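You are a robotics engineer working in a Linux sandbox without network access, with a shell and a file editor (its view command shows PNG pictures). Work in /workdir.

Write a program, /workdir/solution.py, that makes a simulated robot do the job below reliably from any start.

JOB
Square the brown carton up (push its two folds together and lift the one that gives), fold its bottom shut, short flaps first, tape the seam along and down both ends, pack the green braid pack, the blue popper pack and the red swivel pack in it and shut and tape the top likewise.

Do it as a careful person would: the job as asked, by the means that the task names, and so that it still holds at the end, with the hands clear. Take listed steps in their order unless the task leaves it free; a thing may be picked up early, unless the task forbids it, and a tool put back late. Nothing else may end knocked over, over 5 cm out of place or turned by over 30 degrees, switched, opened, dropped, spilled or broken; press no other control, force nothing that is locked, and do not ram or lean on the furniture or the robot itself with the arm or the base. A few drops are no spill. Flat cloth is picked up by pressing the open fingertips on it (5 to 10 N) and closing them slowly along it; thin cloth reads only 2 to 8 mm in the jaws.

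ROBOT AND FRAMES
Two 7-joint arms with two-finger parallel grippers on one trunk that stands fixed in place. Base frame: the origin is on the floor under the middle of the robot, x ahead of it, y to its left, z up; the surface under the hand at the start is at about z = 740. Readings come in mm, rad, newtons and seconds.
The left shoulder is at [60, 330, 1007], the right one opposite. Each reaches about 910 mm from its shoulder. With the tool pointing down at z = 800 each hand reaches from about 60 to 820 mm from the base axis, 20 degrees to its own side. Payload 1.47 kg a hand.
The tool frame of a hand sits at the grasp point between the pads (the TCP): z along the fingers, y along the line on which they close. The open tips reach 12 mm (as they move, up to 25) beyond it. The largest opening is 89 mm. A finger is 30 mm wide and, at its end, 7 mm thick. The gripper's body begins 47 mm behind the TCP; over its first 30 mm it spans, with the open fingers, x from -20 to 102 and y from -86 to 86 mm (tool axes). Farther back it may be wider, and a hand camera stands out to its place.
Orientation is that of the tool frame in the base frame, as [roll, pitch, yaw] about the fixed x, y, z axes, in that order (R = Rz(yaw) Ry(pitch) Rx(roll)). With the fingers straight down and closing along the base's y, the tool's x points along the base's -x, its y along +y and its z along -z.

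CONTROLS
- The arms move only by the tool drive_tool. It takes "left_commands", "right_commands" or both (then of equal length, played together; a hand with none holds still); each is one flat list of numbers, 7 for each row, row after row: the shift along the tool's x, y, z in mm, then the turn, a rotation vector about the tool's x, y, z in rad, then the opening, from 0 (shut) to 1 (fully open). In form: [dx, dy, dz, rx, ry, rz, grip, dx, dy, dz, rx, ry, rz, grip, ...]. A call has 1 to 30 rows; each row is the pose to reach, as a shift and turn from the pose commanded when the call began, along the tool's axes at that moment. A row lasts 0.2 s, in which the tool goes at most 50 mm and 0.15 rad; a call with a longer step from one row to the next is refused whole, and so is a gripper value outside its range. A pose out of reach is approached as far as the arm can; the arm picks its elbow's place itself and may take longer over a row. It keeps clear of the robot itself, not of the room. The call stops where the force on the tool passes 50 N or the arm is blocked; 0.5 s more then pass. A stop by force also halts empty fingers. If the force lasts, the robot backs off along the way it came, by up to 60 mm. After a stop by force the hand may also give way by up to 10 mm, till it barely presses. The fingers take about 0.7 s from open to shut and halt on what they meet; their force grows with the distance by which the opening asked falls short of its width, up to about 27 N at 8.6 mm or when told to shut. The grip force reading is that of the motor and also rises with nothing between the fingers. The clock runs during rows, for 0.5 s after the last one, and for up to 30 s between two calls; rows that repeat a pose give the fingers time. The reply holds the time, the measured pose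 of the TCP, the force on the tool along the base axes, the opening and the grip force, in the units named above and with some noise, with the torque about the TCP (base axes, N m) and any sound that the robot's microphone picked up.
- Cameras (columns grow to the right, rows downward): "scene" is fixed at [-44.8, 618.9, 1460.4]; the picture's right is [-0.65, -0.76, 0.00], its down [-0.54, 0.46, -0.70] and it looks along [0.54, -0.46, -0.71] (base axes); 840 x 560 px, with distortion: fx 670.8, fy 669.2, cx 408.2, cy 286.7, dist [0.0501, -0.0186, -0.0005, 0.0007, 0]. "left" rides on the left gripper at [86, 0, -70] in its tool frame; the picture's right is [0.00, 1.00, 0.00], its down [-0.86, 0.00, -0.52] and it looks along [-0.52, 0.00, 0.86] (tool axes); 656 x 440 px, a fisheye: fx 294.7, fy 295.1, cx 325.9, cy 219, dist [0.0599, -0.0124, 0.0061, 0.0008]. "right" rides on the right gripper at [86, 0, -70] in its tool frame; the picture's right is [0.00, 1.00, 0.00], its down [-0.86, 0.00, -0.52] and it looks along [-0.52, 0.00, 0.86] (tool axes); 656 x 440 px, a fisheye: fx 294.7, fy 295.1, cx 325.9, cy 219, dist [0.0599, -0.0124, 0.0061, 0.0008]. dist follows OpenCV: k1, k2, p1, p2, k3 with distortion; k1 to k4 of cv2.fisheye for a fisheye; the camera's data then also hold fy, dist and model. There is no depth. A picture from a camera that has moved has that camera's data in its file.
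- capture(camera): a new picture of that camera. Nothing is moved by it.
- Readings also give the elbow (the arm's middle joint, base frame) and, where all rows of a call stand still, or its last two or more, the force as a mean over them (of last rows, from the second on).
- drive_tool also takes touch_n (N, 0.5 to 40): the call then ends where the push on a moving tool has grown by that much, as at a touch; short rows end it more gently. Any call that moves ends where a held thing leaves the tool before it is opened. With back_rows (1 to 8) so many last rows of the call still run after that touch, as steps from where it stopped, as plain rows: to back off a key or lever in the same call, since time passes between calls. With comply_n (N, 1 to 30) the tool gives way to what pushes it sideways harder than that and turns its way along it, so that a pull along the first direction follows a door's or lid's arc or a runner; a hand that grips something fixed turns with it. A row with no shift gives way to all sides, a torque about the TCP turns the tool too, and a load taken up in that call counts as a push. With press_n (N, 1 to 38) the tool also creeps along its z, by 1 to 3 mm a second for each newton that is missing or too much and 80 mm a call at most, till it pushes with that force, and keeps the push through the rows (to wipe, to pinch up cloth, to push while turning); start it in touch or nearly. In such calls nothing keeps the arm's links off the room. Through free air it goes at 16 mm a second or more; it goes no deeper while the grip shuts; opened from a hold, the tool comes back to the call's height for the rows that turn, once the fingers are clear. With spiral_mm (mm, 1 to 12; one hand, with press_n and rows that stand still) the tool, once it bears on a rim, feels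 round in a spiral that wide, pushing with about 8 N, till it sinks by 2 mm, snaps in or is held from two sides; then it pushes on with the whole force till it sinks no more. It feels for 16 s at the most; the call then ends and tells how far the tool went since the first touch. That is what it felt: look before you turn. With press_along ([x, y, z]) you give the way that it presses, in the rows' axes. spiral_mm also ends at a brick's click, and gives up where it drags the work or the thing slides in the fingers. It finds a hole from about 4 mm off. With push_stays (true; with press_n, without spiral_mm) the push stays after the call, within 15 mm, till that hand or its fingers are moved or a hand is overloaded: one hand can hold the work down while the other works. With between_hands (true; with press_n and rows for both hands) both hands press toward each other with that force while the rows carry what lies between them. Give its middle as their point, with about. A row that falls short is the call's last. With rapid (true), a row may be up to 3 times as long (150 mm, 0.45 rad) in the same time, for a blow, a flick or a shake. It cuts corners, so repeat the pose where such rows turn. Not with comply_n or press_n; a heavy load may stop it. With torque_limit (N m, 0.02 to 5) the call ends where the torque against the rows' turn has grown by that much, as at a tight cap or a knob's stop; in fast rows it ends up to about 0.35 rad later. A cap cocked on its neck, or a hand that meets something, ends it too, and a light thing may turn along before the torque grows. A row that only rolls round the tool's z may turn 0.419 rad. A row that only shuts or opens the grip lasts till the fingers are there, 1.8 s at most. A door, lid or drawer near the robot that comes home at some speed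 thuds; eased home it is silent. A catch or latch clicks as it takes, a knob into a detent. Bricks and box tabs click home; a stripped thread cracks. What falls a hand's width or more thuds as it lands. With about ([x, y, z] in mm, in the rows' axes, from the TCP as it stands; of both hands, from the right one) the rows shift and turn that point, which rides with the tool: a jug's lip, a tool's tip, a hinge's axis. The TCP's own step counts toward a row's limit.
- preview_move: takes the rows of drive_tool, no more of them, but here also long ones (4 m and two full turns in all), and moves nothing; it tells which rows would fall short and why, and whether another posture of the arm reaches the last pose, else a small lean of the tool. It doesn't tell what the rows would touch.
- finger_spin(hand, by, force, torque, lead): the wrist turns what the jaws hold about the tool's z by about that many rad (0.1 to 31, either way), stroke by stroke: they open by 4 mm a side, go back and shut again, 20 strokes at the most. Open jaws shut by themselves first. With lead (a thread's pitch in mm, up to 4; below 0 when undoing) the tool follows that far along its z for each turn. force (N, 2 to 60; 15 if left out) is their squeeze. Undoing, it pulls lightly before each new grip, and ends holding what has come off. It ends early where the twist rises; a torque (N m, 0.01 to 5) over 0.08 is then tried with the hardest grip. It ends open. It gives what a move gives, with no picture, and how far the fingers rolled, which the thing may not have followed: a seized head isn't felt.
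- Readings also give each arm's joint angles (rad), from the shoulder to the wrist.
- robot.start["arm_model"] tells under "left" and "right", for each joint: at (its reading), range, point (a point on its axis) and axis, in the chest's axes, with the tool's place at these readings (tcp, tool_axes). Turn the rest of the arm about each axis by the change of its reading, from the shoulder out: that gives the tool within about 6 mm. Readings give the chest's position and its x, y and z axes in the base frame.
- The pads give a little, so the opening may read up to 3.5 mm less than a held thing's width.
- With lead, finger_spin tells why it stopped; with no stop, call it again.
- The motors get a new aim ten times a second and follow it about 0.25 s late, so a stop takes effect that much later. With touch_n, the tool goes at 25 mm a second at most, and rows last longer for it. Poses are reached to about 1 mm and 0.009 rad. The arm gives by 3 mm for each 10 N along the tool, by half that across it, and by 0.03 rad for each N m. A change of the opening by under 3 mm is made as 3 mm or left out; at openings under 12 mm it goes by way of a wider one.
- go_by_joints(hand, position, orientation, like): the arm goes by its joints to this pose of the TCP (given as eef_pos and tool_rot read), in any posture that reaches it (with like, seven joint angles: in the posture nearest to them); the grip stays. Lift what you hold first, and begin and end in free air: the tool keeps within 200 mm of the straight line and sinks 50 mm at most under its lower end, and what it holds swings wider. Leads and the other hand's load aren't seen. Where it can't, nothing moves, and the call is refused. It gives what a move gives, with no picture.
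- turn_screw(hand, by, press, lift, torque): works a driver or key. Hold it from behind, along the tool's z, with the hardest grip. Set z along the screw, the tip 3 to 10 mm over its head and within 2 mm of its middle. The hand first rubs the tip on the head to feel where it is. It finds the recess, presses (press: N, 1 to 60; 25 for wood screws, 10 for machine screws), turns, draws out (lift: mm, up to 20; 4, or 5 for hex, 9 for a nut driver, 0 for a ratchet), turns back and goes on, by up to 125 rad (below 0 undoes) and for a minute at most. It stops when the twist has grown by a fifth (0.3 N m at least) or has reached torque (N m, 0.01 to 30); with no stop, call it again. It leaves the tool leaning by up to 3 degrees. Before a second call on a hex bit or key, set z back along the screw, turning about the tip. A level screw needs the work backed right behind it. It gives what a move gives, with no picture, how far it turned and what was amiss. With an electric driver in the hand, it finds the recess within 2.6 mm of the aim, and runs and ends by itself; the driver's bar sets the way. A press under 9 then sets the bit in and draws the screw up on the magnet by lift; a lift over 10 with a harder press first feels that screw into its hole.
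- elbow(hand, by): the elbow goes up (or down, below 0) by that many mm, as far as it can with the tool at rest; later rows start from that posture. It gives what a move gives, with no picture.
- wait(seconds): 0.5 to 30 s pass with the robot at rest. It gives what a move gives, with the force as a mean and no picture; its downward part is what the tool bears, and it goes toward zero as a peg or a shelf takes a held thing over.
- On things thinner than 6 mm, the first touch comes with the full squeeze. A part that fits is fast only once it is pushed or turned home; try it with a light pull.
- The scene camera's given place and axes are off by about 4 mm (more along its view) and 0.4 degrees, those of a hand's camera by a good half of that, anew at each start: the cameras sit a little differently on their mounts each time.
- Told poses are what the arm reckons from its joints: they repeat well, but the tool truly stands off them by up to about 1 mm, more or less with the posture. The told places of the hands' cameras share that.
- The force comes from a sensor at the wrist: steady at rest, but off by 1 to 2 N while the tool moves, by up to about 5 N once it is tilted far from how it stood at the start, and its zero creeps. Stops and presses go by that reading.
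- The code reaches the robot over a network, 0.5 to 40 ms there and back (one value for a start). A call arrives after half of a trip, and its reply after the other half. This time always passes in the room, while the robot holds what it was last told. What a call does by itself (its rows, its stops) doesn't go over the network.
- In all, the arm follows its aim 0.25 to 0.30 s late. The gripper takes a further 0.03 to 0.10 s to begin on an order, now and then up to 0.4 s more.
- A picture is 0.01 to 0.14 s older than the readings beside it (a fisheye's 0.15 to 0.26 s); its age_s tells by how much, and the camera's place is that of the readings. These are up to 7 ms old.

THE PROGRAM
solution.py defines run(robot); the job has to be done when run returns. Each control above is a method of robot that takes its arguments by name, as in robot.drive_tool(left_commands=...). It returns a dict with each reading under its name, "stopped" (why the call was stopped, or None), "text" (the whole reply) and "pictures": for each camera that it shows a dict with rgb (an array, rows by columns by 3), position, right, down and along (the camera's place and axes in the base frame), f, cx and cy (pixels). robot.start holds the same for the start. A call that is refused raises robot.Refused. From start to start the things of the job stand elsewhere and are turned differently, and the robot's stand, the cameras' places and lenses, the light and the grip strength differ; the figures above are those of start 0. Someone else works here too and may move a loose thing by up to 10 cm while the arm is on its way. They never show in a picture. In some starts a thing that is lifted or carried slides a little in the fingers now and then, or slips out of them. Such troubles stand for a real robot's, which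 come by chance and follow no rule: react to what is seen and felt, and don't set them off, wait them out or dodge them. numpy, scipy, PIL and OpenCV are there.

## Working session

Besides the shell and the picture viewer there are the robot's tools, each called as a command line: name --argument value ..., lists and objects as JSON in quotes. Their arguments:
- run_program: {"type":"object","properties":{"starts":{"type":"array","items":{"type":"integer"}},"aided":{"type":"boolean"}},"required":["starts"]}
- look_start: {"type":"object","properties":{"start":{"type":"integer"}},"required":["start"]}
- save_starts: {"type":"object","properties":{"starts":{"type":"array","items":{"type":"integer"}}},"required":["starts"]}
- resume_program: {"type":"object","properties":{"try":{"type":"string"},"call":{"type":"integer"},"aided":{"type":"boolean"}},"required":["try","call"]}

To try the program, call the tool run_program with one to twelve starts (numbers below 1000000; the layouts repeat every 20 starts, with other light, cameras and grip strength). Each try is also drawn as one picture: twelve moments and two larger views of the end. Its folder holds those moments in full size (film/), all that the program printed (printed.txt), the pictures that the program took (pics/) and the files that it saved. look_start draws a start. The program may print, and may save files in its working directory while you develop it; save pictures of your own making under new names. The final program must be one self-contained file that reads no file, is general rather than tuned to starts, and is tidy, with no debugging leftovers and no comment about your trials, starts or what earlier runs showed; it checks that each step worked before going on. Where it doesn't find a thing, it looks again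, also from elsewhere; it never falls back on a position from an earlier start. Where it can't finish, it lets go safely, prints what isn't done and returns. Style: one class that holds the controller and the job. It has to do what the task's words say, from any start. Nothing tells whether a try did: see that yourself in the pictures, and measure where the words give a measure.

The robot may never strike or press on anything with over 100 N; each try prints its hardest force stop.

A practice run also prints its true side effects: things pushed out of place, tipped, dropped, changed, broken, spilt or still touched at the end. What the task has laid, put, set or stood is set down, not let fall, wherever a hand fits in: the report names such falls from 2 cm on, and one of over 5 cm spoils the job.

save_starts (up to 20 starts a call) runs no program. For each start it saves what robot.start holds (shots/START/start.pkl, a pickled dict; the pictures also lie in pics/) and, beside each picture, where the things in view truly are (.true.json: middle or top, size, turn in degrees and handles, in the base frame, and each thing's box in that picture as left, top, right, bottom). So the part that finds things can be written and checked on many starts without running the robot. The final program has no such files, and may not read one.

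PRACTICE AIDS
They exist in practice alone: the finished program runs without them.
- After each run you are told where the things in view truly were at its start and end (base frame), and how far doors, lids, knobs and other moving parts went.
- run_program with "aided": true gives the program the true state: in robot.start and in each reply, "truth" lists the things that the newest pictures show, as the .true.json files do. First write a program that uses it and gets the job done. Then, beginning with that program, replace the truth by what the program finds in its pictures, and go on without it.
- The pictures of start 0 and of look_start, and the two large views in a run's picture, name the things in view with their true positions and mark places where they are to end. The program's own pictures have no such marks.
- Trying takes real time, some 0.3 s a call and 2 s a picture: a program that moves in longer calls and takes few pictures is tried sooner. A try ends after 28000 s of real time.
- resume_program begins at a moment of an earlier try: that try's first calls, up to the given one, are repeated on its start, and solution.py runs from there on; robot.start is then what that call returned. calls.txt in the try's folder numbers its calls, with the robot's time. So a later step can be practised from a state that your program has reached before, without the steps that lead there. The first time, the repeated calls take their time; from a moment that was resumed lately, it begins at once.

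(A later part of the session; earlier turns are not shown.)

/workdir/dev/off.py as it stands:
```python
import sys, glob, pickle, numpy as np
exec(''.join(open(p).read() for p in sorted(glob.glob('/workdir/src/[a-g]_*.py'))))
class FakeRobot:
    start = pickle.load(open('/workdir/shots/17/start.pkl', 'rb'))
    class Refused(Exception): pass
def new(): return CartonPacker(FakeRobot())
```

```bash
cd /workdir/src; cat e_job.py g_run.py
```

```text
    # ------------------------------------------------------------------ squaring

    def lower_wall(self):
        """The frame under the middle of the lying carton's lower wall."""
        return self.box @ pose(85 * cos(self.wall) * Y)

    def make_room(self):
        """Draws the flat carton aside if a finger wouldn't fit between a fold and the board or the gun."""
        for _ in range(3):
            things = np.vstack([outline(self.board, BOARD_SIZE), outline(self.gun, (310, 130, 0))])
            x, y, _ = place(inv(self.lower_wall()), things).T
            y = y[np.abs(x) < 25]
            by = max(y[y < 0].max(initial=-999) - RIGHT_FOLD + 36, 0) - max(LEFT_FOLD + 45 - y[y > 0].min(initial=999), 0)
            if abs(by) < 4:
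                return
            self.drag('left', lambda: self.box @ touching(10 * Z, UPRIGHT, (0, 0, 12)), (by + 3 * np.sign(by)) * self.box[:3, 1], self.find_box)
        raise RuntimeError('no room beside the flat carton')

    def square(self):
        if self.wall > FLAT:
            self.watch(measure=True)
        if self.wall < 10:
            self.make_room()
        if self.wall < 55:
            self.raise_walls()
        for hold in (6, 20, 30):
            self.set_creases(hold)
            self.watch(measure=True)
            if self.wall > 86:
                break
        if abs(self.wall - 90) > 8:
            raise RuntimeError('the carton does not stay square')
        self.wall = 90

    def raise_walls(self):
        """Pushes the two folds together and lifts the right one till the walls stand."""
        def blocker(out, up=0, tilt=0):
            return self.lower_wall() @ touching([0, LEFT_FOLD + 8 - tilt / 12 + out, 1.5 + tilt / 12 + up], rot(X, -tilt) @ UPRIGHT)

        def lifter(out, up=0, angle=self.wall):
            return self.lower_wall() @ touching([0, RIGHT_FOLD + 163 - 171 * cos(angle) - out,
                                                 2.5 + 171 * (sin(angle) - sin(FLAT)) - angle / 9 + up], UPRIGHT)

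        # The walls' angle, the squeeze and how far the carton has slid to the right.
        stages = np.array([(2, 8, 0), (6, 16, 0), (10, 22, 0), (15, 18, 3), (25, 12, 10), (35, 8, 20), (50, 5, 45), (65, 3, 75),
                           (80, 2, 100), (90, 2, 110)])
        stages = stages[stages[:, 0] >= self.wall]
        stages[:, 2] -= stages[0, 2]

        def plan():
            return {'right': [lifter(9, 170), lifter(9, 12)] + [lifter(slid - lead / 2, 0, a) for a, lead, slid in stages],
                    'left': [blocker(14, 170), blocker(14, 12)] + [blocker(-slid - lead / 2, 0, np.clip(a - 30, 0, 45))
                                                                    for a, lead, slid in stages]}
        self.set_grip(left=0, right=0)
        ways = self.approach(plan, self.find_box)
        self.drive({hand: shift(25 * Z, ways[hand][1]) for hand in HANDS})
        zero = {hand: self.force(hand) for hand in HANDS}
        if self.drive({'left': blocker(14, 1.5), 'right': lifter(9, 1.5)}, step=4, touch_n=4):
            raise RuntimeError('the fingers did not get down beside the folds')
        self.drive({'left': blocker(14), 'right': lifter(9)})
        for k, (angle, _, _) in enumerate(stages, 2):
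            self.drive({hand: ways[hand][k] for hand in HANDS}, step=6)
            if not (1 if 5 < angle < 40 else -9) < self.pushing('left', -self.box[:3, 1], zero['left']) < 42:
                raise RuntimeError('the walls did not rise')
        self.box, self.wall = self.lower_wall() @ pose(-(stages[-1, 2] + 2) * Y), 90
        if not self.push('right', -Z, 7, 20, zero['right']):
            raise RuntimeError('the raised fold was lost')
        self.drive({'left': [shift(self.box[:3, :3] @ [0, 40, 40], self.aimed['left']), self.on_tube(90, 60, 170)]})

    def on_tube(self, angle, up, y=30):
        """The left fingertip over the upper wall of the lying carton, whose end walls stand at an angle."""
        return self.lower_wall() @ touching([0, y - 169 * cos(angle), 7 + 169 * sin(angle) + up], UPRIGHT)

    def set_creases(self, hold):
        """Leans the walls far past square and holds them there, so that they spring back to square."""
        angle, self.grip['left'] = self.wall, 0
        self.travel('left', [self.on_tube(angle, 60), self.on_tube(angle, 0), self.on_tube(135, 0)])
        self.drive({'left': self.on_tube(angle, 12)})
        if not self.push('left', -Z, 5, 25):
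            raise RuntimeError('the upper wall was not felt')
        sunk = (self.aimed['left'] - self.on_tube(angle, 0))[2, 3]
        if self.at('right')[2, 3] < 1000:
            self.nudge('right', self.box[:3, :3] @ [0, -8, 15], step=5)
            self.nudge('right', self.box[:3, :3] @ [0, -60, 80])
        self.drive({'left': [self.on_tube(a, sunk) for a in np.linspace(angle, 133, 10)]}, step=6)
        self.call('wait', seconds=hold)
        self.drive({'left': [self.on_tube(a, sunk + (133 - a) / 6) for a in np.linspace(133, 88, 10)]}, step=6)
        self.drive({'left': self.on_tube(88, 90)}, step=20)
        self.box, self.wall = self.lower_wall(), 90

    # ------------------------------------------------------------------ turning and folding

    def upper_end(self):
        return {0: 1, 180: -1}.get(self.roll)

    def lid(self):
        """The frame in the middle of the upper face, as it lies when the flaps are shut."""
        return shift((MIDDLE_HEIGHT[self.roll] + HALF_HEIGHT) * Z, self.box)

    def carton_top(self):
        if self.upper_end() is None:
            return TABLE + 7 + 170 * sin(self.wall)
        return self.lid()[2, 3] + LONG_FLAP * cos(min(90, self.flaps[self.upper_end()].min()))

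    def carton_gap(self, balls):
        """The least distance from each set of balls to the carton."""
        if self.box is None:
            return np.full(len(balls), 999)
        half = [137 if self.roll % 180 else 92, 127 + 85 * abs(cos(self.wall)), self.carton_top() - TABLE]
        return (norm(np.maximum(np.abs(place(inv(self.box), balls[..., :3])) - half, 0), axis=2) - balls[..., 3]).min(1)

    def turn_to(self, roll, yaw=0):
        while self.roll != roll:
            self.carry(0, 90)
        if abs(heading(self.box) - yaw) > 10:
            self.carry(yaw)

    def carry(self, yaw, roll=0):
        """Clamps the carton between the hands by its end walls and sets it down at the work spot, rolled about the seam's axis."""
        target, begun, rolled = flat_pose(*self.spot, yaw), self.roll, (self.roll + roll) % 360
        first, last = MIDDLE_HEIGHT[self.roll], MIDDLE_HEIGHT[rolled]
        high = 175 if roll else first + 8
        toward_top = 18 if 0 in (self.roll, rolled) else 0
        clear = self.carton_top() - TABLE + 60

        def clamp(hand, t, height, gap, slant=None):
            side, frame = SIDE[hand], blend(self.box, target, t)
            point = rot(Y, begun + t * roll) @ [0, side * (HALF_LENGTH + gap), toward_top] + height * Z
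            R = rot(Y, (t - .5) * roll if slant is None else slant) @ aim([0, -side * cos(55), -sin(55)], -Z)
            return frame @ touching(point, R, (-15, 0, 21))

        def move(stations, **options):
            self.drive({hand: [clamp(hand, *station) for station in stations] for hand in HANDS}, **options)

        def squeeze():
            return np.mean([self.pushing(hand, -SIDE[hand] * self.box[:3, 1], zero[hand]) for hand in HANDS])

        def plan():
            stations = ((0, clear, 70, -25), (0, first, 22), (0, high, 0), (.5, high, 0), (1, high, 0), (1, last, 0), (1, 280, 70, 0))
            return {hand: [clamp(hand, *station) for station in stations] for hand in HANDS}
        self.set_grip(left=.55, right=.55)
        self.approach(plan, self.find_box)
        move([(0, first + 50, 30), (0, first, 22)])
        zero, gap = {hand: self.force(hand) for hand in HANDS}, -2.
        move([(0, first, gap)], step=5, rest=1)
        for _ in range(3):
            if abs(squeeze() - 9) > 1.5:
                gap += np.clip(.6 * (squeeze() - 9), -4, 4)
                move([(0, first, gap)], step=3, rest=1)
        if squeeze() < 5:
            raise RuntimeError('the carton was not felt between the hands')
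        move([(0, high, gap)], step=15)
        move([(t, high, gap) for t in np.linspace(0, 1, 16)[1:]], step=15)
        move([(1, last + 6, gap)], step=12)
        move([(1, last - 1, gap)], step=3)
        move([(1, last - 1, 6)], step=3)
        move([(1, last, 25)], step=10)
        self.box, self.roll = target, rolled
        move([(1, last + 40, 50), (1, self.carton_top() - TABLE + 60, 70, 0)])
        self.watch()

    def fold(self):
        """Folds the upper end's short flaps, then its long ones."""
        flaps = self.flaps[self.upper_end()]
        self.watch(measure=True)
        if flaps[2:].max() < 25:
            for hold in (5, 12, 25, None):
                if flaps[:2].min() > 65:
                    break
                if hold is None:
                    raise RuntimeError('the short flaps spring back too far')
                self.fold_short_flaps(hold)
                self.watch(measure=True)
            self.fold_far_flap()
        self.fold_long_flaps()
        self.watch(measure=True)
        if flaps[2:].min() < 36:
            raise RuntimeError('the long flaps spring back too far')

    def fold_short_flaps(self, hold):
        """Folds both short flaps at once, far past shut, so that they stay nearly down."""
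        def finger(hand, angle, out=0, up=0):
            side = SIDE[hand]
            R = rot(X, -10 * side) @ aim(-Z, side * Y)
            along, edge = (72, -15) if angle <= 80 else (46, 15)
            point = rot(X, side * angle) @ [0, 2 * side, along] + [0, side * (SHORT_HINGE[1] + out), SHORT_HINGE[2] - HALF_HEIGHT + up]
            return self.lid() @ touching(point, R, (edge, 0, 25))

        begin = max(0, self.flaps[self.upper_end()][:2].min() - 10)
        angles = [*np.arange(begin, 80, 10), 80, 90, 102, 115, 127]

        def plan():
            return {hand: [finger(hand, 0, 25, 70), finger(hand, begin, 14)] + [finger(hand, a) for a in angles] for hand in HANDS}
        self.set_grip(left=0, right=0)
        ways = self.approach(plan, self.find_box)
        self.drive({hand: ways[hand][1] for hand in HANDS}, step=15)
        self.drive({hand: ways[hand][2:] for hand in HANDS}, step=8)
        self.call('wait', seconds=hold)
        self.drive({hand: [finger(hand, a) for a in (115, 102, 90, 80, 65, 50)] for hand in HANDS}, step=8)
        self.drive({hand: finger(hand, 0, 0, 80) for hand in HANDS})
        self.flaps[self.upper_end()][:2] = 74

    def on_long_flap(self, hand, angle, y, out=0, up=0):
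        """The left fingertip on the far long flap, or the right one on the near one."""
        side = SIDE[hand]
        along = 76 - min(angle, 50) / 5
        point = rot(Y, -side * angle) @ [2 * side, 0, along] + [side * (LONG_HINGE[0] + 15 + out), y, LONG_HINGE[2] - HALF_HEIGHT + 4 + up]
        return self.lid() @ touching(point, rot(X, -35 * side) @ UPRIGHT)

    def sweep(self, hand, y, angles=(0, 12, 25, 38, 50, 62, 74, 84, 93)):
        return [self.on_long_flap(hand, angle, y) for angle in angles]

    def far_flap(self):
        return 2 if self.roll else 3

    def fold_far_flap(self):
        """One hand keeps the short flaps down while the other folds the far long flap over them."""
        def keeper(up):
            return self.lid() @ touching([-28, 0, up - 3], rot(Y, -20) @ UPRIGHT, (0, 0, 12))

        def plan():
            return {'right': [keeper(135), keeper(35), keeper(0)],
                    'left': [self.on_long_flap('left', 0, 130, 25, 70), self.on_long_flap('left', 0, 85, 12),
                             *self.sweep('left', 85), *self.sweep('left', 10, (30, 93))]}
        self.set_grip(left=0, right=1)
        ways = self.approach(plan, self.find_box)
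        self.drive({'right': ways['right'][1]}, step=15)
        self.drive({'right': ways['right'][2]}, step=5)
        self.drive({'left': ways['left'][1]}, step=15)
        self.drive({'left': self.sweep('left', 85)}, step=6)
        self.call('wait', seconds=4)
        self.drive({'right': [keeper(20), keeper(135)]}, step=15)
        self.drive({'left': [*self.sweep('left', 85, (75, 60, 45, 30)), self.on_long_flap('left', 30, 130, 0, 70)]}, step=10)
        self.flaps[self.upper_end()][[0, 1, self.far_flap()]] = 88, 88, 51

    def fold_long_flaps(self):
        """One hand presses the far long flap shut, and so holds the carton, while the other folds the near one."""
        def plan():
            return {'left': [self.on_long_flap('left', 25, 60, 0, 70), *self.sweep('left', 10)[2:]],
                    'right': [self.on_long_flap('right', 0, -50, 25, 70), self.on_long_flap('right', 0, 0, 12), *self.sweep('right', 0)]}
        self.set_grip(left=0, right=0)
        ways = self.approach(plan, self.find_box)
        self.drive({'left': ways['left'][1]}, step=15)
        self.drive({'left': ways['left'][2:-1]}, step=8)
        self.press('left', 14)
        self.drive({'right': ways['right'][1]}, step=15)
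        self.drive({'right': ways['right'][2:]}, step=6)
        self.call('wait', seconds=8)
        self.drive({hand: self.sweep(hand, y, (75, 60, 45, 30)) for hand, y in zip(HANDS, (10, 0))}, step=8)
        self.drive({hand: self.on_long_flap(hand, 25, 60 * SIDE[hand], 0, 70) for hand in HANDS})
        self.flaps[self.upper_end()][:] = 88, 88, 51, 51

    # ------------------------------------------------------------------ the job

    def steps(self):
        return [('finding the things', lambda: self.spot is not None or self.survey()),
                ('squaring the carton', self.square),
                ('standing it bottom up', lambda: self.turn_to(180)),
                ('folding the bottom', self.fold),
                ('turning it for the tape', lambda: self.turn_to(180, TAPING_YAW)),
                ('taping the bottom', self.tape),
                ('standing it upright', lambda: self.turn_to(0)),
                *[(f'packing the {colour} pack', lambda colour=colour: self.pack(colour)) for colour in PACKS],
                ('folding the top', self.fold),
                ('turning it for the tape again', lambda: self.turn_to(0, TAPING_YAW)),
                ('taping the top', self.tape),
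                ('putting the tape gun in its place', self.restore_gun)]

    def recover(self, attempt):
        """Gets clear after a failure and finds out anew how things stand."""
        self.back_off()
        self.survey(attempt)

    def persist(self, step):
        """Tries a step several times. Gives what went wrong at last, or None."""
        for attempt in range(4):
            try:
                if attempt:
                    self.recover(attempt)
                step()
                return None
            except (RuntimeError, self.robot.Refused) as error:
                trouble = error
        return trouble

    def let_go(self):
        with suppress(RuntimeError, self.robot.Refused):
            self.back_off()
        for hand in HANDS:
            with suppress(RuntimeError, self.robot.Refused):
                if self.load[hand] is not None:
                    self.put_back(hand)
        with suppress(RuntimeError, self.robot.Refused):
            self.restore_gun()

    def work(self):
        steps = self.steps()
        for done, (_, step) in enumerate(steps):
            trouble = self.persist(step)
            if trouble:
                self.let_go()
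                print(f'Stopped because {trouble}. Not done: ' + '; '.join(name for name, _ in steps[done:]) + '.')
                return
        print('The carton is packed and taped.')
```

```bash
cd /workdir/src; cat f_tape.py z_dev.py; cat ../dev/t8.py ../dev/t7.py ../dev/sm
```

```text
    # ------------------------------------------------------------------ taping

    def with_gun(self, y, z, slope):
        """The left hand's pose that puts the gun's roller over the seam; the handle leads along y, raised by a slope."""
        return self.lid() @ touching([0, y, z], aim(-X, -cos(slope) * Y - sin(slope) * Z), ROLLER) @ self.gun_grasp

    def gun_ready(self):
        return self.with_gun(200, 130, 55)

    def tack_way(self):
        return [self.with_gun(y, z, 55) for y, z in ((40, 100), (5, 25), (5, ROLLER_RADIUS), (100, ROLLER_RADIUS), (170, 100))]

    def strip_way(self):
        end = HALF_LENGTH + ROLLER_RADIUS
        return [self.with_gun(*station) for station in (
            (0, 110, 80), (-end - 25, 60, 90), (-end - 12, -50, 90), (-end, 12, 90), (-90, 12, 85), (60, 12, 48), (end, 12, 28), (end, -50, 28),
            (end + 80, -10, 35), (end + 70, 100, 50))]

    def slide_gun(self, goal):
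        """Takes the lying gun from above and slides it to the pose that goal gives. Gives where it lay."""
        def plan():
            return {'left': [shift(up * Z, T @ STEEP_GRASP) for T, up in ((self.gun, 130), (self.gun, 0), (goal(), 0), (goal(), 130))]}
        self.set_grip(left=.6)
        way = self.grasp('left', plan, self.find_gun, HANDLE_WIDTH)
        self.drive({'left': way[2]}, step=8)
        lay, self.gun = self.gun, goal()
        self.set_grip(left=.6)
        self.drive({'left': way[3]}, step=15)
        self.find_gun()
        return lay

    def restore_gun(self):
        if self.gun_home is not None and moved(self.gun, self.gun_home) > 20:
            self.slide_gun(lambda: self.gun_home)
            if moved(self.gun, self.gun_home) > 30:
                raise RuntimeError('the tape gun is not in its place')

    def take_gun(self):
        """A gun that lies too near the shoulder for the slanted grasp is first slid away from it."""
        def too_near():
            return 510 - norm(self.gun[:2, 3] - (60, 330))

        def plan():
            if too_near() > 40:
                raise RuntimeError('the tape gun lies too near')
            grasp = self.gun @ GUN_GRASP
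            return {'left': [shift(130 * Z, grasp), grasp, shift(260 * Z, grasp), self.gun_ready()]}
        if too_near() > 25:
            lay = self.slide_gun(lambda: shift(max(too_near(), 0) * np.array([.95, .35, 0]), self.gun))
            self.gun_home = lay if self.gun_home is None else self.gun_home
        self.gun_grasp = GUN_GRASP
        self.set_grip(left=.6)
        way = self.grasp('left', plan, self.find_gun, HANDLE_WIDTH)
        self.load['left'] = carried(inv(GUN_GRASP), GUN_BALLS)
        self.nudge('left', 30 * Z, step=6)
        self.drive({'left': way[2]}, step=20)
        self.check_gun()

    def tape(self):
        end = self.upper_end()
        if end not in self.taped:
            if self.load['left'] is None:
                self.take_gun()
            self.watch(['right'], measure=True)
            if self.flaps[end][2:].min() < 78:
                self.tack()
                self.watch(['right'], measure=True)
                if self.flaps[end][2:].min() < 78:
                    raise RuntimeError('the tape does not keep the flaps shut')
            self.flaps[end][:] = 90
            self.lay_strip()
            self.taped.append(end)
            self.watch(['right'])
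        if self.load['left'] is not None:
            self.put_back('left')
            self.find_gun()
        if self.tape_contrast(self.watch()).min() < .15:
            self.taped.remove(end)
            raise RuntimeError('the tape does not reach along the seam and down both ends')

    def hold_down(self, holder, obstacles, force):
        """Presses on the flaps with the right hand, whose pose at a height over them the holder gives."""
        self.approach(lambda: {'right': [holder(130), holder(0)]}, lambda: self.find_box(['right']), obstacles)
        self.drive({'right': holder(65)}, step=20)
        self.drive({'right': holder(4)}, step=6)
        self.press('right', force)
        if abs((self.at('right') - holder(0))[2, 3]) > 7:
            raise RuntimeError('the flaps do not shut')

    def let_up(self):
        self.nudge('right', 20 * Z, step=4)
        self.nudge('right', 110 * Z, step=20)

    def sweep_of(self, way):
        """Balls that fill the left arm and the gun along a way."""
        return self.balls('left', self.postures('left', way, NOTHING)[1][0]).reshape(-1, 4)

    def tack(self):
        """Holds the long flaps shut and tapes them together beside the hand."""
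        def holder(up):
            return self.lid() @ touching([0, -75, up], rot(X, 30) @ aim(-Z, -Y), (15, 0, 20))
        self.travel('left', [self.gun_ready(), *self.tack_way()])
        self.check_gun()
        self.set_grip(right=.72)
        self.hold_down(holder, self.sweep_of(self.tack_way()), 14)
        self.flaps[self.upper_end()][:] = 90
        way = self.tack_way()
        self.travel('left', way)
        self.drive({'left': way[1]}, step=20, rest=1)
        if not self.push('left', -Z, 7, 25):
            raise RuntimeError('the roller did not meet the flaps')
        self.nudge('left', way[3][:3, 3] - way[2][:3, 3], step=5)
        self.nudge('left', 15 * Z, step=5)
        self.drive({'left': [way[4], self.gun_ready()]}, step=15)
        self.let_up()

    def lay_strip(self):
        """Holds the carton and lays one strip up one end, along the seam and down the other end."""
        def holder(up):
            return self.lid() @ touching([62, -60, up], rot(Y, 35) @ UPRIGHT, (15, 0, 20))

        def offset(y, z, slope):
            return self.box[:3, :3].T @ (self.aimed['left'] - self.with_gun(y, z, slope))[:3, 3]
        self.travel('left', [self.gun_ready()])
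        self.set_grip(right=.72)
        self.hold_down(holder, self.sweep_of(self.strip_way()), 20)
        self.travel('left', self.strip_way())
        self.check_gun()
        way, seam, end, bite = self.strip_way(), self.box[:3, 1], HALF_LENGTH + ROLLER_RADIUS, 5
        self.drive({'left': way[:2]})
        self.drive({'left': way[2]}, step=15, rest=1)
        zero = self.force('left')
        if not self.push('left', seam, 5.5, 35, give=1.6):
            raise RuntimeError('the roller did not meet the end wall')
        deep = offset(-end, -50, 90)[1]
        self.drive({'left': [self.with_gun(deep - end, -4, 90), self.with_gun(deep + 6 - end, 6, 90),
                             self.with_gun(-100, ROLLER_RADIUS - bite, 87)]}, step=4)
        for y, slope in ((-40, 72), (30, 55), (HALF_LENGTH - 25, 36), (HALF_LENGTH - 5, 30)):
            bite += np.clip(.7 * (7 - self.pushing('left', -Z, zero)), -4, 4)
            self.drive({'left': self.with_gun(y, ROLLER_RADIUS - bite, slope)}, step=5)
        self.drive({'left': [self.with_gun(end - 3, ROLLER_RADIUS - bite, 28), self.with_gun(end + 6, 2, 28),
                             self.with_gun(end + 6, -8, 28)]}, step=4, rest=1)
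        if not self.push('left', -seam, 5.5, 30, give=1.6):
            raise RuntimeError('the roller did not meet the other end wall')
        self.nudge('left', -42 * Z, step=4)
        self.nudge('left', 25 * seam, step=5)
        self.drive({'left': way[-2:]}, step=15)
        self.let_up()

    # ------------------------------------------------------------------ packing

    def room_beside(self, colour, T):
        """How far the other packs keep from the sides of a pack at a pose."""
        length, width, _ = PACKS[colour]
        others = [outline(self.packs[other], PACKS[other]) for other in self.packs if other != colour]
        x, y, _ = np.abs(place(inv(T), np.reshape(others, (-1, 3)))).T
        return y[x < length / 2 + 3].min(initial=999) - width / 2

    def facing(self, colour, T):
        """Of the right hand's two poses on a pack, half a turn apart, the one that suits its berth and spares the carton."""
        def merit(grasp):
            return grasp[:3, 0] @ rot(Z, BERTHS[colour][0] / 3)[:, 0] + min(self.carton_gap(carried(grasp, GRIPPER_BALLS)[None])[0], 25) / 5
        return max([self.packs[colour] @ pose(0 * Z, rot(Z, half)) @ T for half in (0, 180)], key=merit)

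    def free_pack(self, colour):
        """Draws a pack away from a neighbour that leaves no room for a finger."""
        (_, width, height), T = PACKS[colour], self.packs[colour]
        least = min(self.room_beside(colour, T), 5) - 1
        for by in sorted(itertools.product(range(-120, 121, 15), range(-40, 41, 5), [0]), key=norm):
            rooms = [self.room_beside(colour, T @ pose(t * np.array(by))) for t in (.25, .5, .75, 1)]
            borne = T[2, 3] < BOARD - 1 or self.on_board(T @ pose(by), 10)
            if rooms[-1] > FINGER_ROOM + 5 and min(rooms) > least and borne:
                self.set_grip(right=(width - 24) / 89)
                return self.drag('right', lambda: self.facing(colour, touching(height * Z, UPRIGHT, (0, 0, 24))), T[:3, :3] @ by,
                                 lambda: self.find_pack(colour))
        raise RuntimeError(f'no room beside the {colour} pack')

    def in_hand(self, colour):
        return touching([-BERTHS[colour][3], 0, PACKS[colour][2] - 15], UPRIGHT, (0, 0, 22))

    def entry(self, colour):
        """The right hand's way from over the carton to just over a pack's berth."""
        turn, x, y, _ = BERTHS[colour]
        low, rim = FLOOR + self.in_hand(colour)[2, 3], HALF_HEIGHT + LONG_HINGE[2] + LONG_FLAP
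        if turn:
            stations = ((0, .7 * y, rim + 60), (0, .7 * y, low + 50), (0, y, low + 46), (0, y, low + 4))
        else:       # across the seam the camera just fits between the long flaps: it goes in first and leans on the far one
            stations = [(x + aside, y, z) for aside, z in ((-6, rim + 60), (-8, rim - 55), (-8, rim - 73), (8, rim - 74), (8, rim - 90),
                                                           (0, rim - 100), (0, low + 4))]
        return [self.box @ pose(station, rot(Z, turn) @ UPRIGHT) for station in stations]

    def take_pack(self, colour):
        def plan():
            grasp, entry = self.facing(colour, self.in_hand(colour)), self.entry(colour)
            return {'right': [shift(130 * Z, grasp), grasp, shift(220 * Z, grasp), shift(15 * Z, entry[0]), entry[-1]]}

        def look():
            off = self.find_pack(colour)
            if self.room_beside(colour, self.packs[colour]) > FINGER_ROOM:
                return off
            self.nudge('right', max(self.packs[colour][2, 3] + 170 - self.at('right')[2, 3], 0) * Z)
            self.free_pack(colour)
            self.set_grip(right=(width + 13) / 89)
            return np.inf
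        length, width, _ = PACKS[colour]
        self.set_grip(right=(width + 13) / 89)
        way = self.grasp('right', plan, look, width)
        self.load['right'] = np.array([[BERTHS[colour][3] + x, 0, 22, 26] for x in (26 - length / 2, length / 2 - 26)])
        self.nudge('right', 20 * Z, step=6)
        self.drive({'right': way[2]}, step=25)

    def pack(self, colour):
        """Takes a pack from the board and sets it down on the carton's floor."""
        if colour not in self.packed:
            if self.load['right'] is None:
                self.take_pack(colour)
            self.travel('right', [shift(15 * Z, self.entry(colour)[0]), self.entry(colour)[-1]])
            self.find_box()
            way = self.entry(colour)
            self.drive({'right': way[0]})
            if self.drive({'right': way[1:]}, step=5, touch_n=6) and (self.at('right') - way[-1])[2, 3] > 10:
                raise RuntimeError('the hand did not get into the carton')
            if not self.push('right', -Z, 2.5, 20):
                raise RuntimeError("the carton's floor was not felt")
            self.load['right'] = None
            self.packed.append(colour)
            del self.packs[colour]
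            self.set_grip(right=(PACKS[colour][1] + 6) / 89)
            self.nudge('right', 25 * Z, step=6)
            self.nudge('right', ((way[0] - self.aimed['right'])[2, 3]) * Z, step=12)
            self.check_pack(colour)
        self.watch()

    def check_pack(self, colour):
        """Looks into the carton from over a pack's berth."""
        berth = shift(-4 * Z, self.entry(colour)[-1]) @ inv(self.in_hand(colour))
        self.seek([self.look('right', berth[:3, 3])], colour + ' pack in the carton', [(block(PACKS[colour], colour), berth)], (25, 25), 15)


import pickle, time, traceback, base64
LOG = open('log.txt', 'w')
def log(*a): print(*a, file=LOG, flush=True)
KEEP = 'grip load back spot box board roll wall flaps gun gun_grasp gun_home packs packed taped taken_from aimed arm_model chest mount'.split()
NAMES = {'green': 'green braid pack', 'blue': 'blue popper pack', 'red': 'red swivel pack'}

class Dev(CartonPacker):
    def __init__(self, robot):
        self.saved = pickle.loads(base64.b64decode(RESUME)) if RESUME else None
        if self.saved: robot.start['arm_model'] = self.saved['arm_model']; robot.start.setdefault('chest position', self.saved['chest'])
        super().__init__(robot)
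        self.n = 0; self.nfail = 0; self.truth = {}; self.fresh = {}; self.npic = 0; self.step = ''
        if self.saved: self.__dict__.update(self.saved)
        for t in robot.start.get('truth') or []: self.truth[t['name']] = t

    def who(self):
        st = [f for f in traceback.extract_stack()[:-2] if f.name not in ('call', 'drive', 'nudge', 'run', '<lambda>', '<module>', 'work', 'move', 'who', 'persist', 'logged', 'press', '<listcomp>', '_run_code')]
        return '/'.join(f'{f.name[:12]}' for f in st[-2:]) + f':{st[-1].lineno}'

    def call(self, control, **a):
        t0 = time.time()
        try: r = super().call(control, **a)
        except self.robot.Refused as e:
            log('   REFUSED', control, str(e)[:150]); raise
        self.n += 1
        for t in r.get('truth') or []: self.truth[t['name']] = self.fresh[t['name']] = t
        if control != 'capture' and (control != 'go_by_joints' or r['stopped']):
            L = self.state
            extra = ' | '.join(l for l in r['text'].split('\n') if not l.startswith(('left_', 'right_', 'chest', 'time', 'left joints', 'right joints', 'stops so far')))
            extra = extra.replace("the force on the tool changed by as much as was asked; the commanded pose now lies on the row's line, as far along as the tool got", 'touch')
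            hands = [h for h in HANDS if h + '_commands' in a or a.get('hand') == h or control == 'wait' or (L[h + '_ft_force'][2] > 5)]
            log(f'{self.n} {L["time"]:.0f}s', control[:2], self.who(), *['%s%s f%s o%.0f' % (h[0].upper(), np.round(L[h + '_eef_pos']).astype(int).tolist(), np.round(L[h + '_ft_force'], 1).tolist(), L[h + '_opening']) for h in hands], self.angles(), extra[:170])
        return r

    def angles(self):
        t = self.truth
        if 'brown carton' not in t: return ''
        g = lambda n: '%.0f' % abs(t['brown carton ' + n]['now']) if 'brown carton ' + n in t else '?'
        c = t['brown carton']; e = 'top' if self.roll == 0 else 'bottom'
        s = 'w%s %s %s %d/%d' % (g('left wall'), ','.join(g(f'{s} {e} flap') for s in ('right', 'left', 'back', 'front')), np.array(c['centre']).astype(int).tolist(), c['yaw'] + 90, c['tilt'])
        if s == getattr(self, 'lasts', ''): return ''
        self.lasts = s
        return '<' + s + '>'

    def travel(self, hand, way, obstacles=NOTHING):
        super().travel(hand, way, obstacles)
        c = self.follow(hand, self.joints(hand)[None], way, np.vstack([self.arm_balls(OTHER[hand]), obstacles]))[0][0]
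        if c > 2: log('   COST %.1f' % c, hand, np.degrees(self.joints(hand)).round().astype(int).tolist())

    def route(self, hand, target, around, attempt):
        t0 = time.process_time(); r = super().route(hand, target, around, attempt)
        log('   route' if r else '   NOROUTE', hand, attempt, len(r), np.degrees(self.joints(hand)).round().astype(int).tolist(), np.degrees(target).round().astype(int).tolist(), '%.1fs' % (time.process_time() - t0))
        return r

    def swing(self, hand, route):
        ok = super().swing(hand, route)
        if not ok: log('   SWINGFAIL', hand, np.degrees(self.joints(hand)).round().astype(int).tolist())
        return ok

    def in_reach(self, hand, way):
        rows = [v for T in way for v in self.row(hand, T)]
        t = self.robot.preview_move(**{hand + '_commands': rows})['text']; self.n += 1
        if 'fall short' in t: log('   preview', t[:200])
        return 'fall short' not in t

    def picture(self, hand):
        r = self.call('capture', camera=hand); p = r['pictures'][hand]
        self.npic += 1
        d = dict(p); d['rgb'] = cv2.imencode('.png', p['rgb'])[1]
        tag = [f.name for f in traceback.extract_stack() if f.name.startswith(('find_', 'check_', 'watch', 'survey'))]
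        pickle.dump(dict(pic=d, hand=hand, n=self.n, truth=r.get('truth'), state={k: v for k, v in self.state.items() if k not in ('pictures', 'truth', 'text')}, step=self.step, who=[f.name for f in traceback.extract_stack()][-6:], me={k: getattr(self, k) for k in KEEP}), open(f'p{self.npic:03d}_{hand}_{tag[0] if tag else ""}.pkl', 'wb'))
        return p

    def work(self):
        for k, (name, step) in enumerate(self.steps()):
            if self.saved and k < self.saved['k']: continue
            if k > LAST: break
            self.step = name
            pickle.dump(dict({a: getattr(self, a) for a in KEEP}, k=k, n=self.n, truth=self.truth), open(f's{k:02d}.state', 'wb'))
            log('==', k, name, 'call', self.n)
            if self.persist(lambda: self.logged(step)):
                self.let_go(); print('GAVE UP', name); return
        else: print('done')

    def logged(self, step, *a):
        try: return step(*a)
        except (RuntimeError, self.robot.Refused) as e:
            log('FAILED', self.step, e); print('FAILED', self.step, 'call', self.n, str(e)[:90]); self.nfail += 1
            if self.nfail > FAILS: raise SystemExit
            raise

    def recover(self, attempt): self.logged(super().recover, attempt)

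    def look(self, hand, target):
        if getattr(self, 'looked', 0) != self.n: self.fresh = {}
        v = super().look(hand, target); self.looked = self.n
        return v

    def calibrate(self, views):
        super().calibrate(views)
        log('   mount', *[np.append(m[:3, 3], np.degrees(Rotation.from_matrix(m[:3, :3]).as_rotvec())).round(2).tolist() for m in self.mount.values()])

    def off(self, name, T, TT):
        if TT is None: return ''
        e = inv(TT) @ T; a = wrap(heading(e), 180); bad = norm(e[:3, 3]) > 5 or abs(a) > 2.5
        return ('VISBAD ' if bad else '') + 'err %.1f %.1f %.1f %.1f' % (*e[:3, 3], a)

    def true_pose(self, name, z):
        t = self.fresh.get(name)
        return t and flat_pose(*t['centre'][:2], t['yaw'], t['centre'][2] - z)

    def true_box(self):
        t = self.fresh; wall = self.wall
        for n in ('left wall', 'right wall'):
            if 'brown carton ' + n in t: wall = t['brown carton ' + n]['now']
        c = t.get('brown carton') or t.get('brown carton inside')
        if not c: return None
        yaw = wrap(c['yaw'] + 90, 180); R = rot(Z, yaw) @ rot(Y, self.roll)
        F = np.array(c['centre']) if 'brown carton' in t else c['top'] - R @ [-86.7, 0, -44.3]
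        return flat_pose(*(F + R @ [-1.7 - 85 * sin(wall), -85 * cos(wall), 0])[:2], yaw)

    def seek(self, views, name, guesses, reach, turn):
        try: k, T = super().seek(views, name, guesses, reach, turn)
        except RuntimeError as e: log('   not found', name); raise
        c = name.split()[0]
        TT = self.true_pose(NAMES[c], PACKS[c][2] / 2) if c in NAMES else self.true_pose('red tape gun', 0) if c == 'tape' else self.true_pose('order board', 7) if c == 'board' else self.true_box()
        log('   seek', name, k, T[:3, 3].round().astype(int).tolist(), '%.0f sup %.3f' % (heading(T), self.support(views, guesses[k][0], T)), self.off(name, T, TT))
        return k, T

    def log_box(self, what, views):
        e = self.upper_end()
        log('  ', what, self.box[:2, 3].round().astype(int).tolist(), '%.1f' % heading(self.box), 'w%.0f' % self.wall, self.flaps[e].astype(int).tolist() if e else '', 'sup %.3f' % self.support(views, carton_shape(self.roll, self.wall, self.flaps), self.box), self.off('box', self.box, self.true_box()), self.angles())

    def seek_box(self, hands):
        old = self.box; views = super().seek_box(hands)
        if moved(old, self.box) > 10: log('   MOVED box', (inv(old) @ self.box)[:2, 3].round(), round(heading(self.box) - heading(old)))
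        if not any(f.name == 'watch' for f in traceback.extract_stack()): self.log_box('box', views)
        return views

    def watch(self, hands=HANDS, measure=False):
        views = super().watch(hands, measure); self.log_box('watch', views); return views

    def find_things(self, views):
        for t in self.truth.values(): self.fresh.setdefault(t['name'], t)
        super().find_things(views); log('   spot', self.spot.round(), 'back', np.round(self.back))

    def tape_contrast(self, views):
        c = super().tape_contrast(views); log('   tape', c.astype(float).round(2).tolist()); return c

    def find_gun(self):
        d = super().find_gun()
        if d > 8: log('   MOVED gun %.0f' % d); print('moved gun %.0f' % d)
        return d

    def find_pack(self, colour):
        d = super().find_pack(colour); log('   room %.0f' % self.room_beside(colour, self.packs[colour]))
        if d > 8: log('   MOVED', colour, round(d)); print('moved', colour, round(d))
        return d

    def check_gun(self):
        super().check_gun(); G = self.at('left') @ inv(self.gun_grasp); D = GUN_GRASP @ inv(self.gun_grasp); s = ''
        g = self.fresh.get('red tape gun')
        if g and g.get('handles'):
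            c, h = place(inv(G), g['centre']), place(inv(G), g['handles'][0]); a = np.degrees(np.arctan2(h[2] - c[2], c[0] - h[0]))
            s = 'err %s pitch %.1f roller z %.1f' % (c.round(1).tolist(), a, c[2] - 142 * sin(a))
        log('   gun in hand', D[:3, 3].round(1).tolist(), '%.1f' % np.degrees(np.arcsin(-D[2, 0])), s)

    def entry(self, colour):
        t = self.fresh.get(NAMES[colour])
        if t and self.load['right'] is not None and self.looked == self.n and getattr(self, 'said', 0) != self.n:
            self.said = self.n; log('   pack in hand', place(self.in_hand(colour) @ inv(self.at('right')), t['centre']).round(1).tolist(), 'tilt', t.get('tilt'))
        return super().entry(colour)


def run(robot):
    try: Dev(robot).work()
    except SystemExit: print('STOPPED')
from vis import *
import sys
# measure_flaps / measure_wall on every watch
for run in sys.argv[1:]:
  m = None if os.path.exists(vw.rundir(run) + '/p008_left_survey.pkl') else mount_of(run)
  for g in groups(run):
    if g[0]['tag'] != 'watch' and not (g[0]['tag'] == 'find_box' and 'watch' in g[0]['who']): continue
    p = packer(g); p.wall = 90
    if m: p.mount = m
    T, wall, flaps = true_box(g, p.roll, 90, p.flaps); e = p.upper_end()
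    if T is None or p.roll == 270: continue
    p.box = T; p.travel = lambda *a: None; p.flaps = {k: f.copy() for k, f in flaps.items()}; out = []
    for guess in ([None] if e is None else [flaps[e].copy(), np.zeros(4), np.array([88., 88, 51, 51])]):
        p.box = T
        if e: p.flaps[e][:] = guess
        try: p.watch([d['hand'] for d in g], True); out.append(p.flaps[e].astype(int).tolist() if e else float(p.wall))
        except RuntimeError: out.append('lost')
    print(g[0]['name'][:9], len(g), flaps[e].round().astype(int).tolist() if e else wall, *out)
from vis import *
import json
def at_step(run, k):
    s = pickle.load(open(f'{vw.rundir(run)}/s{k:02d}.state', 'rb'))
    g = [g for g in groups(run) if g[-1]['n'] <= s['n']][-1]
    p = packer(g); p.__dict__.update({a: b for a, b in s.items() if a not in ('k', 'n', 'truth')}); return p
D = lambda q: np.degrees(q).round().astype(int).tolist()
if __name__ == '__main__':
    p = at_step('35s3', 5); grasp = p.gun @ GUN_GRASP; way = [shift(130 * Z, grasp), grasp, shift(260 * Z, grasp), p.gun_ready()]
    around = p.balls('right', p.joints('right')[None])[0]
    costs, passed = p.postures('left', way, around); here = p.joints('left')[None]; print('here', D(here[0]))
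    hz = np.max([p.hazard('left', here + t * (passed[:, 0] - here), around) for t in np.linspace(.05, .95, 16)], 0)
    seen = []
    for c, h, q in zip(costs, hz, passed):
        if any(abs(q[0] - s).max() < .5 for s in seen) or c > 9: continue
        seen.append(q[0]); print('%.1f %.1f' % (c, h), D(q[0]), D(q[3]), D(q[-1]))
    for s in range(20):
        t = {}
        for f in glob.glob(f'/workdir/shots/{s}/pics/*.true.json'):
            j = json.load(open(f)); j = j if isinstance(j, list) else j.get('things', j)
            t.update({x['name']: x for x in j})
        g = t.get('red tape gun'); c = t.get('brown carton')
        print(s, g and (g['centre'][:2], g['yaw']), c and c['centre'][:2], end=' ; ')
#!/bin/bash
# sm RUN [pattern]: the notable lines of each try
for d in /workdir/runs/$(printf %03d $1)_*; do echo "#### $(basename $d)"; grep -E "${2:-FAILED|VISBAD|MOVED|COST|NOROUTE|SWINGFAIL|not found|tape \[}" $d/log.txt | cut -c1-${3:-190}; grep -A12 Traceback $d/printed.txt | tail -n 4; done
```

```bash
cd /workdir/dev; cat vis.py vw.py t2.py; python3 t8.py 35s1 33s5 33s0
```

```text
from off import *
import vw, cv2, os
time.sleep = lambda s: None
def groups(run):
    """consecutive pictures of one look"""
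    ds = [vw.loadp(f) for f in sorted(glob.glob(vw.rundir(run) + '/p*.pkl'))]; out = []
    for d in ds:
        d['tag'] = d['name'].split('_', 2)[2]
        if out and out[-1][-1]['n'] + 1 == d['n'] and out[-1][-1]['tag'] == d['tag'] and len(out[-1]) == 1 and d['hand'] != out[-1][-1]['hand']: out[-1].append(d)
        else: out.append([d])
    return out
def packer(g):
    p = new(); p.state = g[-1]['state']; p.__dict__.update(pickle.loads(pickle.dumps(g[0]['me'])))
    pics = {d['hand']: d['pic'] for d in g}; p.picture = lambda hand: pics[hand]
    return p
def truths(g): return {t['name']: t for d in g for t in d['truth'] or []}
def true_box(g, roll, wall, flaps):
    t = truths(g); flaps = {e: f.copy() for e, f in flaps.items()}
    for n in ('left wall', 'right wall'):
        if 'brown carton ' + n in t: wall = t['brown carton ' + n]['now']
    for end, e in ((-1, 'bottom'), (1, 'top')):
        for k, s in enumerate(('right', 'left', 'back', 'front')):
            if f'brown carton {s} {e} flap' in t: flaps[end][k] = t[f'brown carton {s} {e} flap']['now']
    if 'brown carton' in t: c = t['brown carton']; F = np.array(c['centre']); R = rot(Z, wrap(c['yaw'] + 90, 180)) @ rot(Y, roll)
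    elif 'brown carton inside' in t: c = t['brown carton inside']; R = rot(Z, wrap(c['yaw'] + 90, 180)) @ rot(Y, roll); F = c['top'] - R @ [-86.7, 0, -44.3]
    else: return None, wall, flaps
    m = F + R @ [-1.7 - 85 * sin(wall), -85 * cos(wall), 0]
    return flat_pose(*m[:2], wrap(c['yaw'] + 90, 180)), wall, flaps
def draw(p, view, shape, T, col=(0, 255, 0), im=None, s=1, sp=5):
    if im is None:
        im = view['rgb'][..., ::-1].copy(); im[~view['clear']] = im[~view['clear']] // 2 + np.uint8([60, 0, 0])
        im = cv2.resize(im, None, fx=s, fy=s, interpolation=cv2.INTER_CUBIC)
    P, runs, w = p.marks(view, shape, T, sp); u, v = p.pixels(view, *place(inv(view['camera']) @ T, P).T)
    for a, b in zip(u, v): cv2.circle(im, (int(round((a + .5) * s - .5)), int(round((b + .5) * s - .5))), 1 if s > 1 else 0, col, -1)
    return im
def mount_of(run):
    f = vw.rundir(run) + '/mount.pkl'
    if not os.path.exists(f):
        views = []
        for g in groups(run):
            p = packer(g)
            for d in g:
                if len(views) < 2 or d['n'] % 2: v = p.look(d['hand'], np.array([450, 100, 800.])); del v['edges'], v['tint']; views.append(v)
        p.calibrate(views[:18]); pickle.dump(p.mount, open(f, 'wb'))
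    return pickle.load(open(f, 'rb'))
def mstr(m): return ' | '.join(str(np.append(m[h][:3, 3], np.degrees(Rotation.from_matrix(m[h][:3, :3]).as_rotvec())).round(2).tolist()) for h in HANDS)
import sys, glob, pickle, cv2, numpy as np
def rundir(r):
    r = str(r)
    if r == '-': return sorted(glob.glob('/workdir/runs/*'))[-1]
    a, _, s = r.partition('s')
    return glob.glob(f'/workdir/runs/{int(a):03d}_start{s or "*"}')[0]
def loadp(f):
    d = pickle.load(open(f, 'rb')); d['pic']['rgb'] = cv2.imdecode(d['pic']['rgb'], 1); r = f.split('/')[-2]; d['name'] = r[1:3] + 's' + r.split('start')[1] + ' ' + f.split('/')[-1][1:-4]; d['file'] = f
    return d
def get(r, k): return loadp(glob.glob(rundir(r) + f'/p{int(k):03d}_*.pkl')[0])
def tile(ims, cols=2, out='/workdir/tmp/a.png', width=1400):
    w = min(max(i.shape[1] for i in ims), width // cols)
    ims = [cv2.resize(i, (w, i.shape[0] * w // i.shape[1]), interpolation=cv2.INTER_AREA) for i in ims]
    h = max(i.shape[0] for i in ims)
    W = np.zeros((h * ((len(ims) + cols - 1) // cols), w * cols, 3), np.uint8)
    for k, i in enumerate(ims): W[k // cols * h:k // cols * h + i.shape[0], k % cols * w:k % cols * w + w] = i
    cv2.imwrite(out, W)
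def label(im, s):
    cv2.putText(im, s, (4, 22), 0, .8, (0, 255, 255), 2); return im
if __name__ == '__main__':
    cols = int(sys.argv[1]); ims = []; r = '-'
    for a in sys.argv[2:]:
        if ':' in a: r, a = a.split(':')
        d = get(r, a); ims.append(label(d['pic']['rgb'][..., ::-1].copy(), d['name']))
    tile(ims, cols)
from vis import *
import sys
ims = []
for a in sys.argv[1:]:
  run, k = a.split(':')
  for g in groups(run):
    if int(g[0]['name'].split()[1][:3]) != int(k): continue
    p = packer(g); T, wall, flaps = true_box(g, p.roll, p.wall, p.flaps)
    views = [p.look(d['hand'], p.box[:3, 3] + 150 * Z) for d in g]
    if T is None: T = p.box
    for v, d in zip(views, g):
        im = draw(p, v, carton_shape(p.roll, wall, flaps), T, s=2, sp=6); ims.append(vw.label(im[:700, 300:1000].copy(), d['name'][:9]))
vw.tile(ims, 2)
35s1 011_ 2 89.6 90.0
35s1 015_ 2 [0, 0, 0, 0] [3, 0, 0, 0] [3, 0, 0, 0] [0, 0, 9, 9]
35s1 019_ 2 [72, 73, 0, 0] [72, 75, 0, 0] [72, 75, 0, 0] [72, 75, 9, 0]
35s1 025_ 2 [89, 88, 53, 51] [88, 88, 54, 51] [0, 0, 51, 54] [88, 88, 54, 51]
35s1 034_ 2 [88, 88, 53, 52] [88, 88, 54, 51] [0, 0, 51, 0] [88, 88, 51, 0]
35s1 038_ 2 [87, 87, 52, 52] [87, 87, 51, 51] [0, 0, 51, 51] [88, 88, 51, 51]
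35s1 045_ 1 [90, 90, 90, 90] [84, 9, 15, 21] [84, 9, 15, 21] [84, 9, 15, 21]
35s1 048_ 1 [90, 90, 90, 90] [84, 51, 15, 21] [84, 51, 15, 21] [84, 51, 15, 21]
35s1 051_ 2 [90, 90, 90, 90] [81, 84, 15, 0] [81, 51, 15, 21] [81, 84, 15, 0]
35s1 059_ 2 [0, 0, 1, 0] [0, 0, 3, 0] [0, 0, 0, 3] [3, 0, 6, 9]
35s1 066_ 2 [0, 0, 1, 0] [3, 0, 3, 3] [3, 0, 0, 3] [3, 0, 9, 9]
35s1 073_ 2 [0, 0, 0, -1] [0, 0, 0, 0] [0, 0, 0, 0] [88, 88, 48, 6]
35s1 080_ 2 [0, 0, 0, -1] [0, 0, 0, 0] [0, 0, 0, 0] [88, 88, 51, 3]
35s1 084_ 2 [0, -2, 52, -2] [0, -1, 51, 0] [0, 0, 51, 0] [88, 88, 51, 0]
33s5 005_ 2 88.8 89.0
33s5 009_ 2 [0, 0, 0, 0] [0, 0, 0, 3] [0, 0, 0, 3] [0, 0, 0, 3]
33s5 013_ 2 [73, 73, 0, 0] [72, 75, 0, 3] [75, 75, 0, 3] [75, 72, 0, 3]
33s5 019_ 2 [89, 89, 53, 51] [88, 88, 54, 51] [0, 0, 24, 0] [88, 88, 54, 51]
33s5 023_ 2 [88, 87, 52, 50] [87, 87, 54, 51] [0, 0, 51, 51] [88, 88, 51, 51]
33s5 030_ 1 [90, 90, 90, 90] [84, 51, 15, 21] [84, 18, 15, 21] [84, 51, 3, 21]
33s5 033_ 1 [90, 90, 90, 90] [84, 51, 15, 21] [84, 51, 15, 21] [84, 51, 3, 18]
33s5 036_ 2 [90, 90, 90, 90] [81, 84, 15, 0] [81, 51, 15, 21] [84, 51, 15, 21]
33s5 046_ 2 [0, 0, 1, 0] [3, 0, 3, 0] [3, 0, 3, 0] [3, 0, 3, 0]
33s0 005_ 2 90.3 90.0
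33s0 009_ 2 [0, 0, 0, 0] [0, 0, 0, 0] [0, 0, 0, 0] [0, 0, 9, 9]
33s0 013_ 2 [73, 72, 0, 0] [72, 72, 0, 3] [75, 69, 0, 3] [75, 69, 9, 3]
33s0 019_ 2 [89, 89, 53, 51] [88, 88, 54, 51] [0, 0, 21, 0] [88, 88, 51, 51]
33s0 023_ 2 [88, 88, 52, 50] [87, 87, 51, 51] [0, 0, 51, 51] [88, 88, 51, 51]
33s0 030_ 1 [90, 90, 90, 90] [81, 3, 12, 24] [84, 3, 12, 0] [88, 88, 15, 81]
33s0 033_ 1 [90, 90, 90, 90] [81, 51, 15, 9] [0, 0, 0, 24] [88, 88, 51, 54]
33s0 036_ 2 [90, 90, 90, 90] [84, 51, 9, 0] [81, 51, 18, 0] [84, 51, 9, 0]
33s0 044_ 2 [0, 0, 1, 1] [0, 0, 3, 0] [0, 0, 0, 0] [0, 0, 6, 9]
```

```bash
cd /workdir/dev; python3 t2.py 35s1:45 35s1:38 35s1:51 33s0:30
```

```text
(no output)
```

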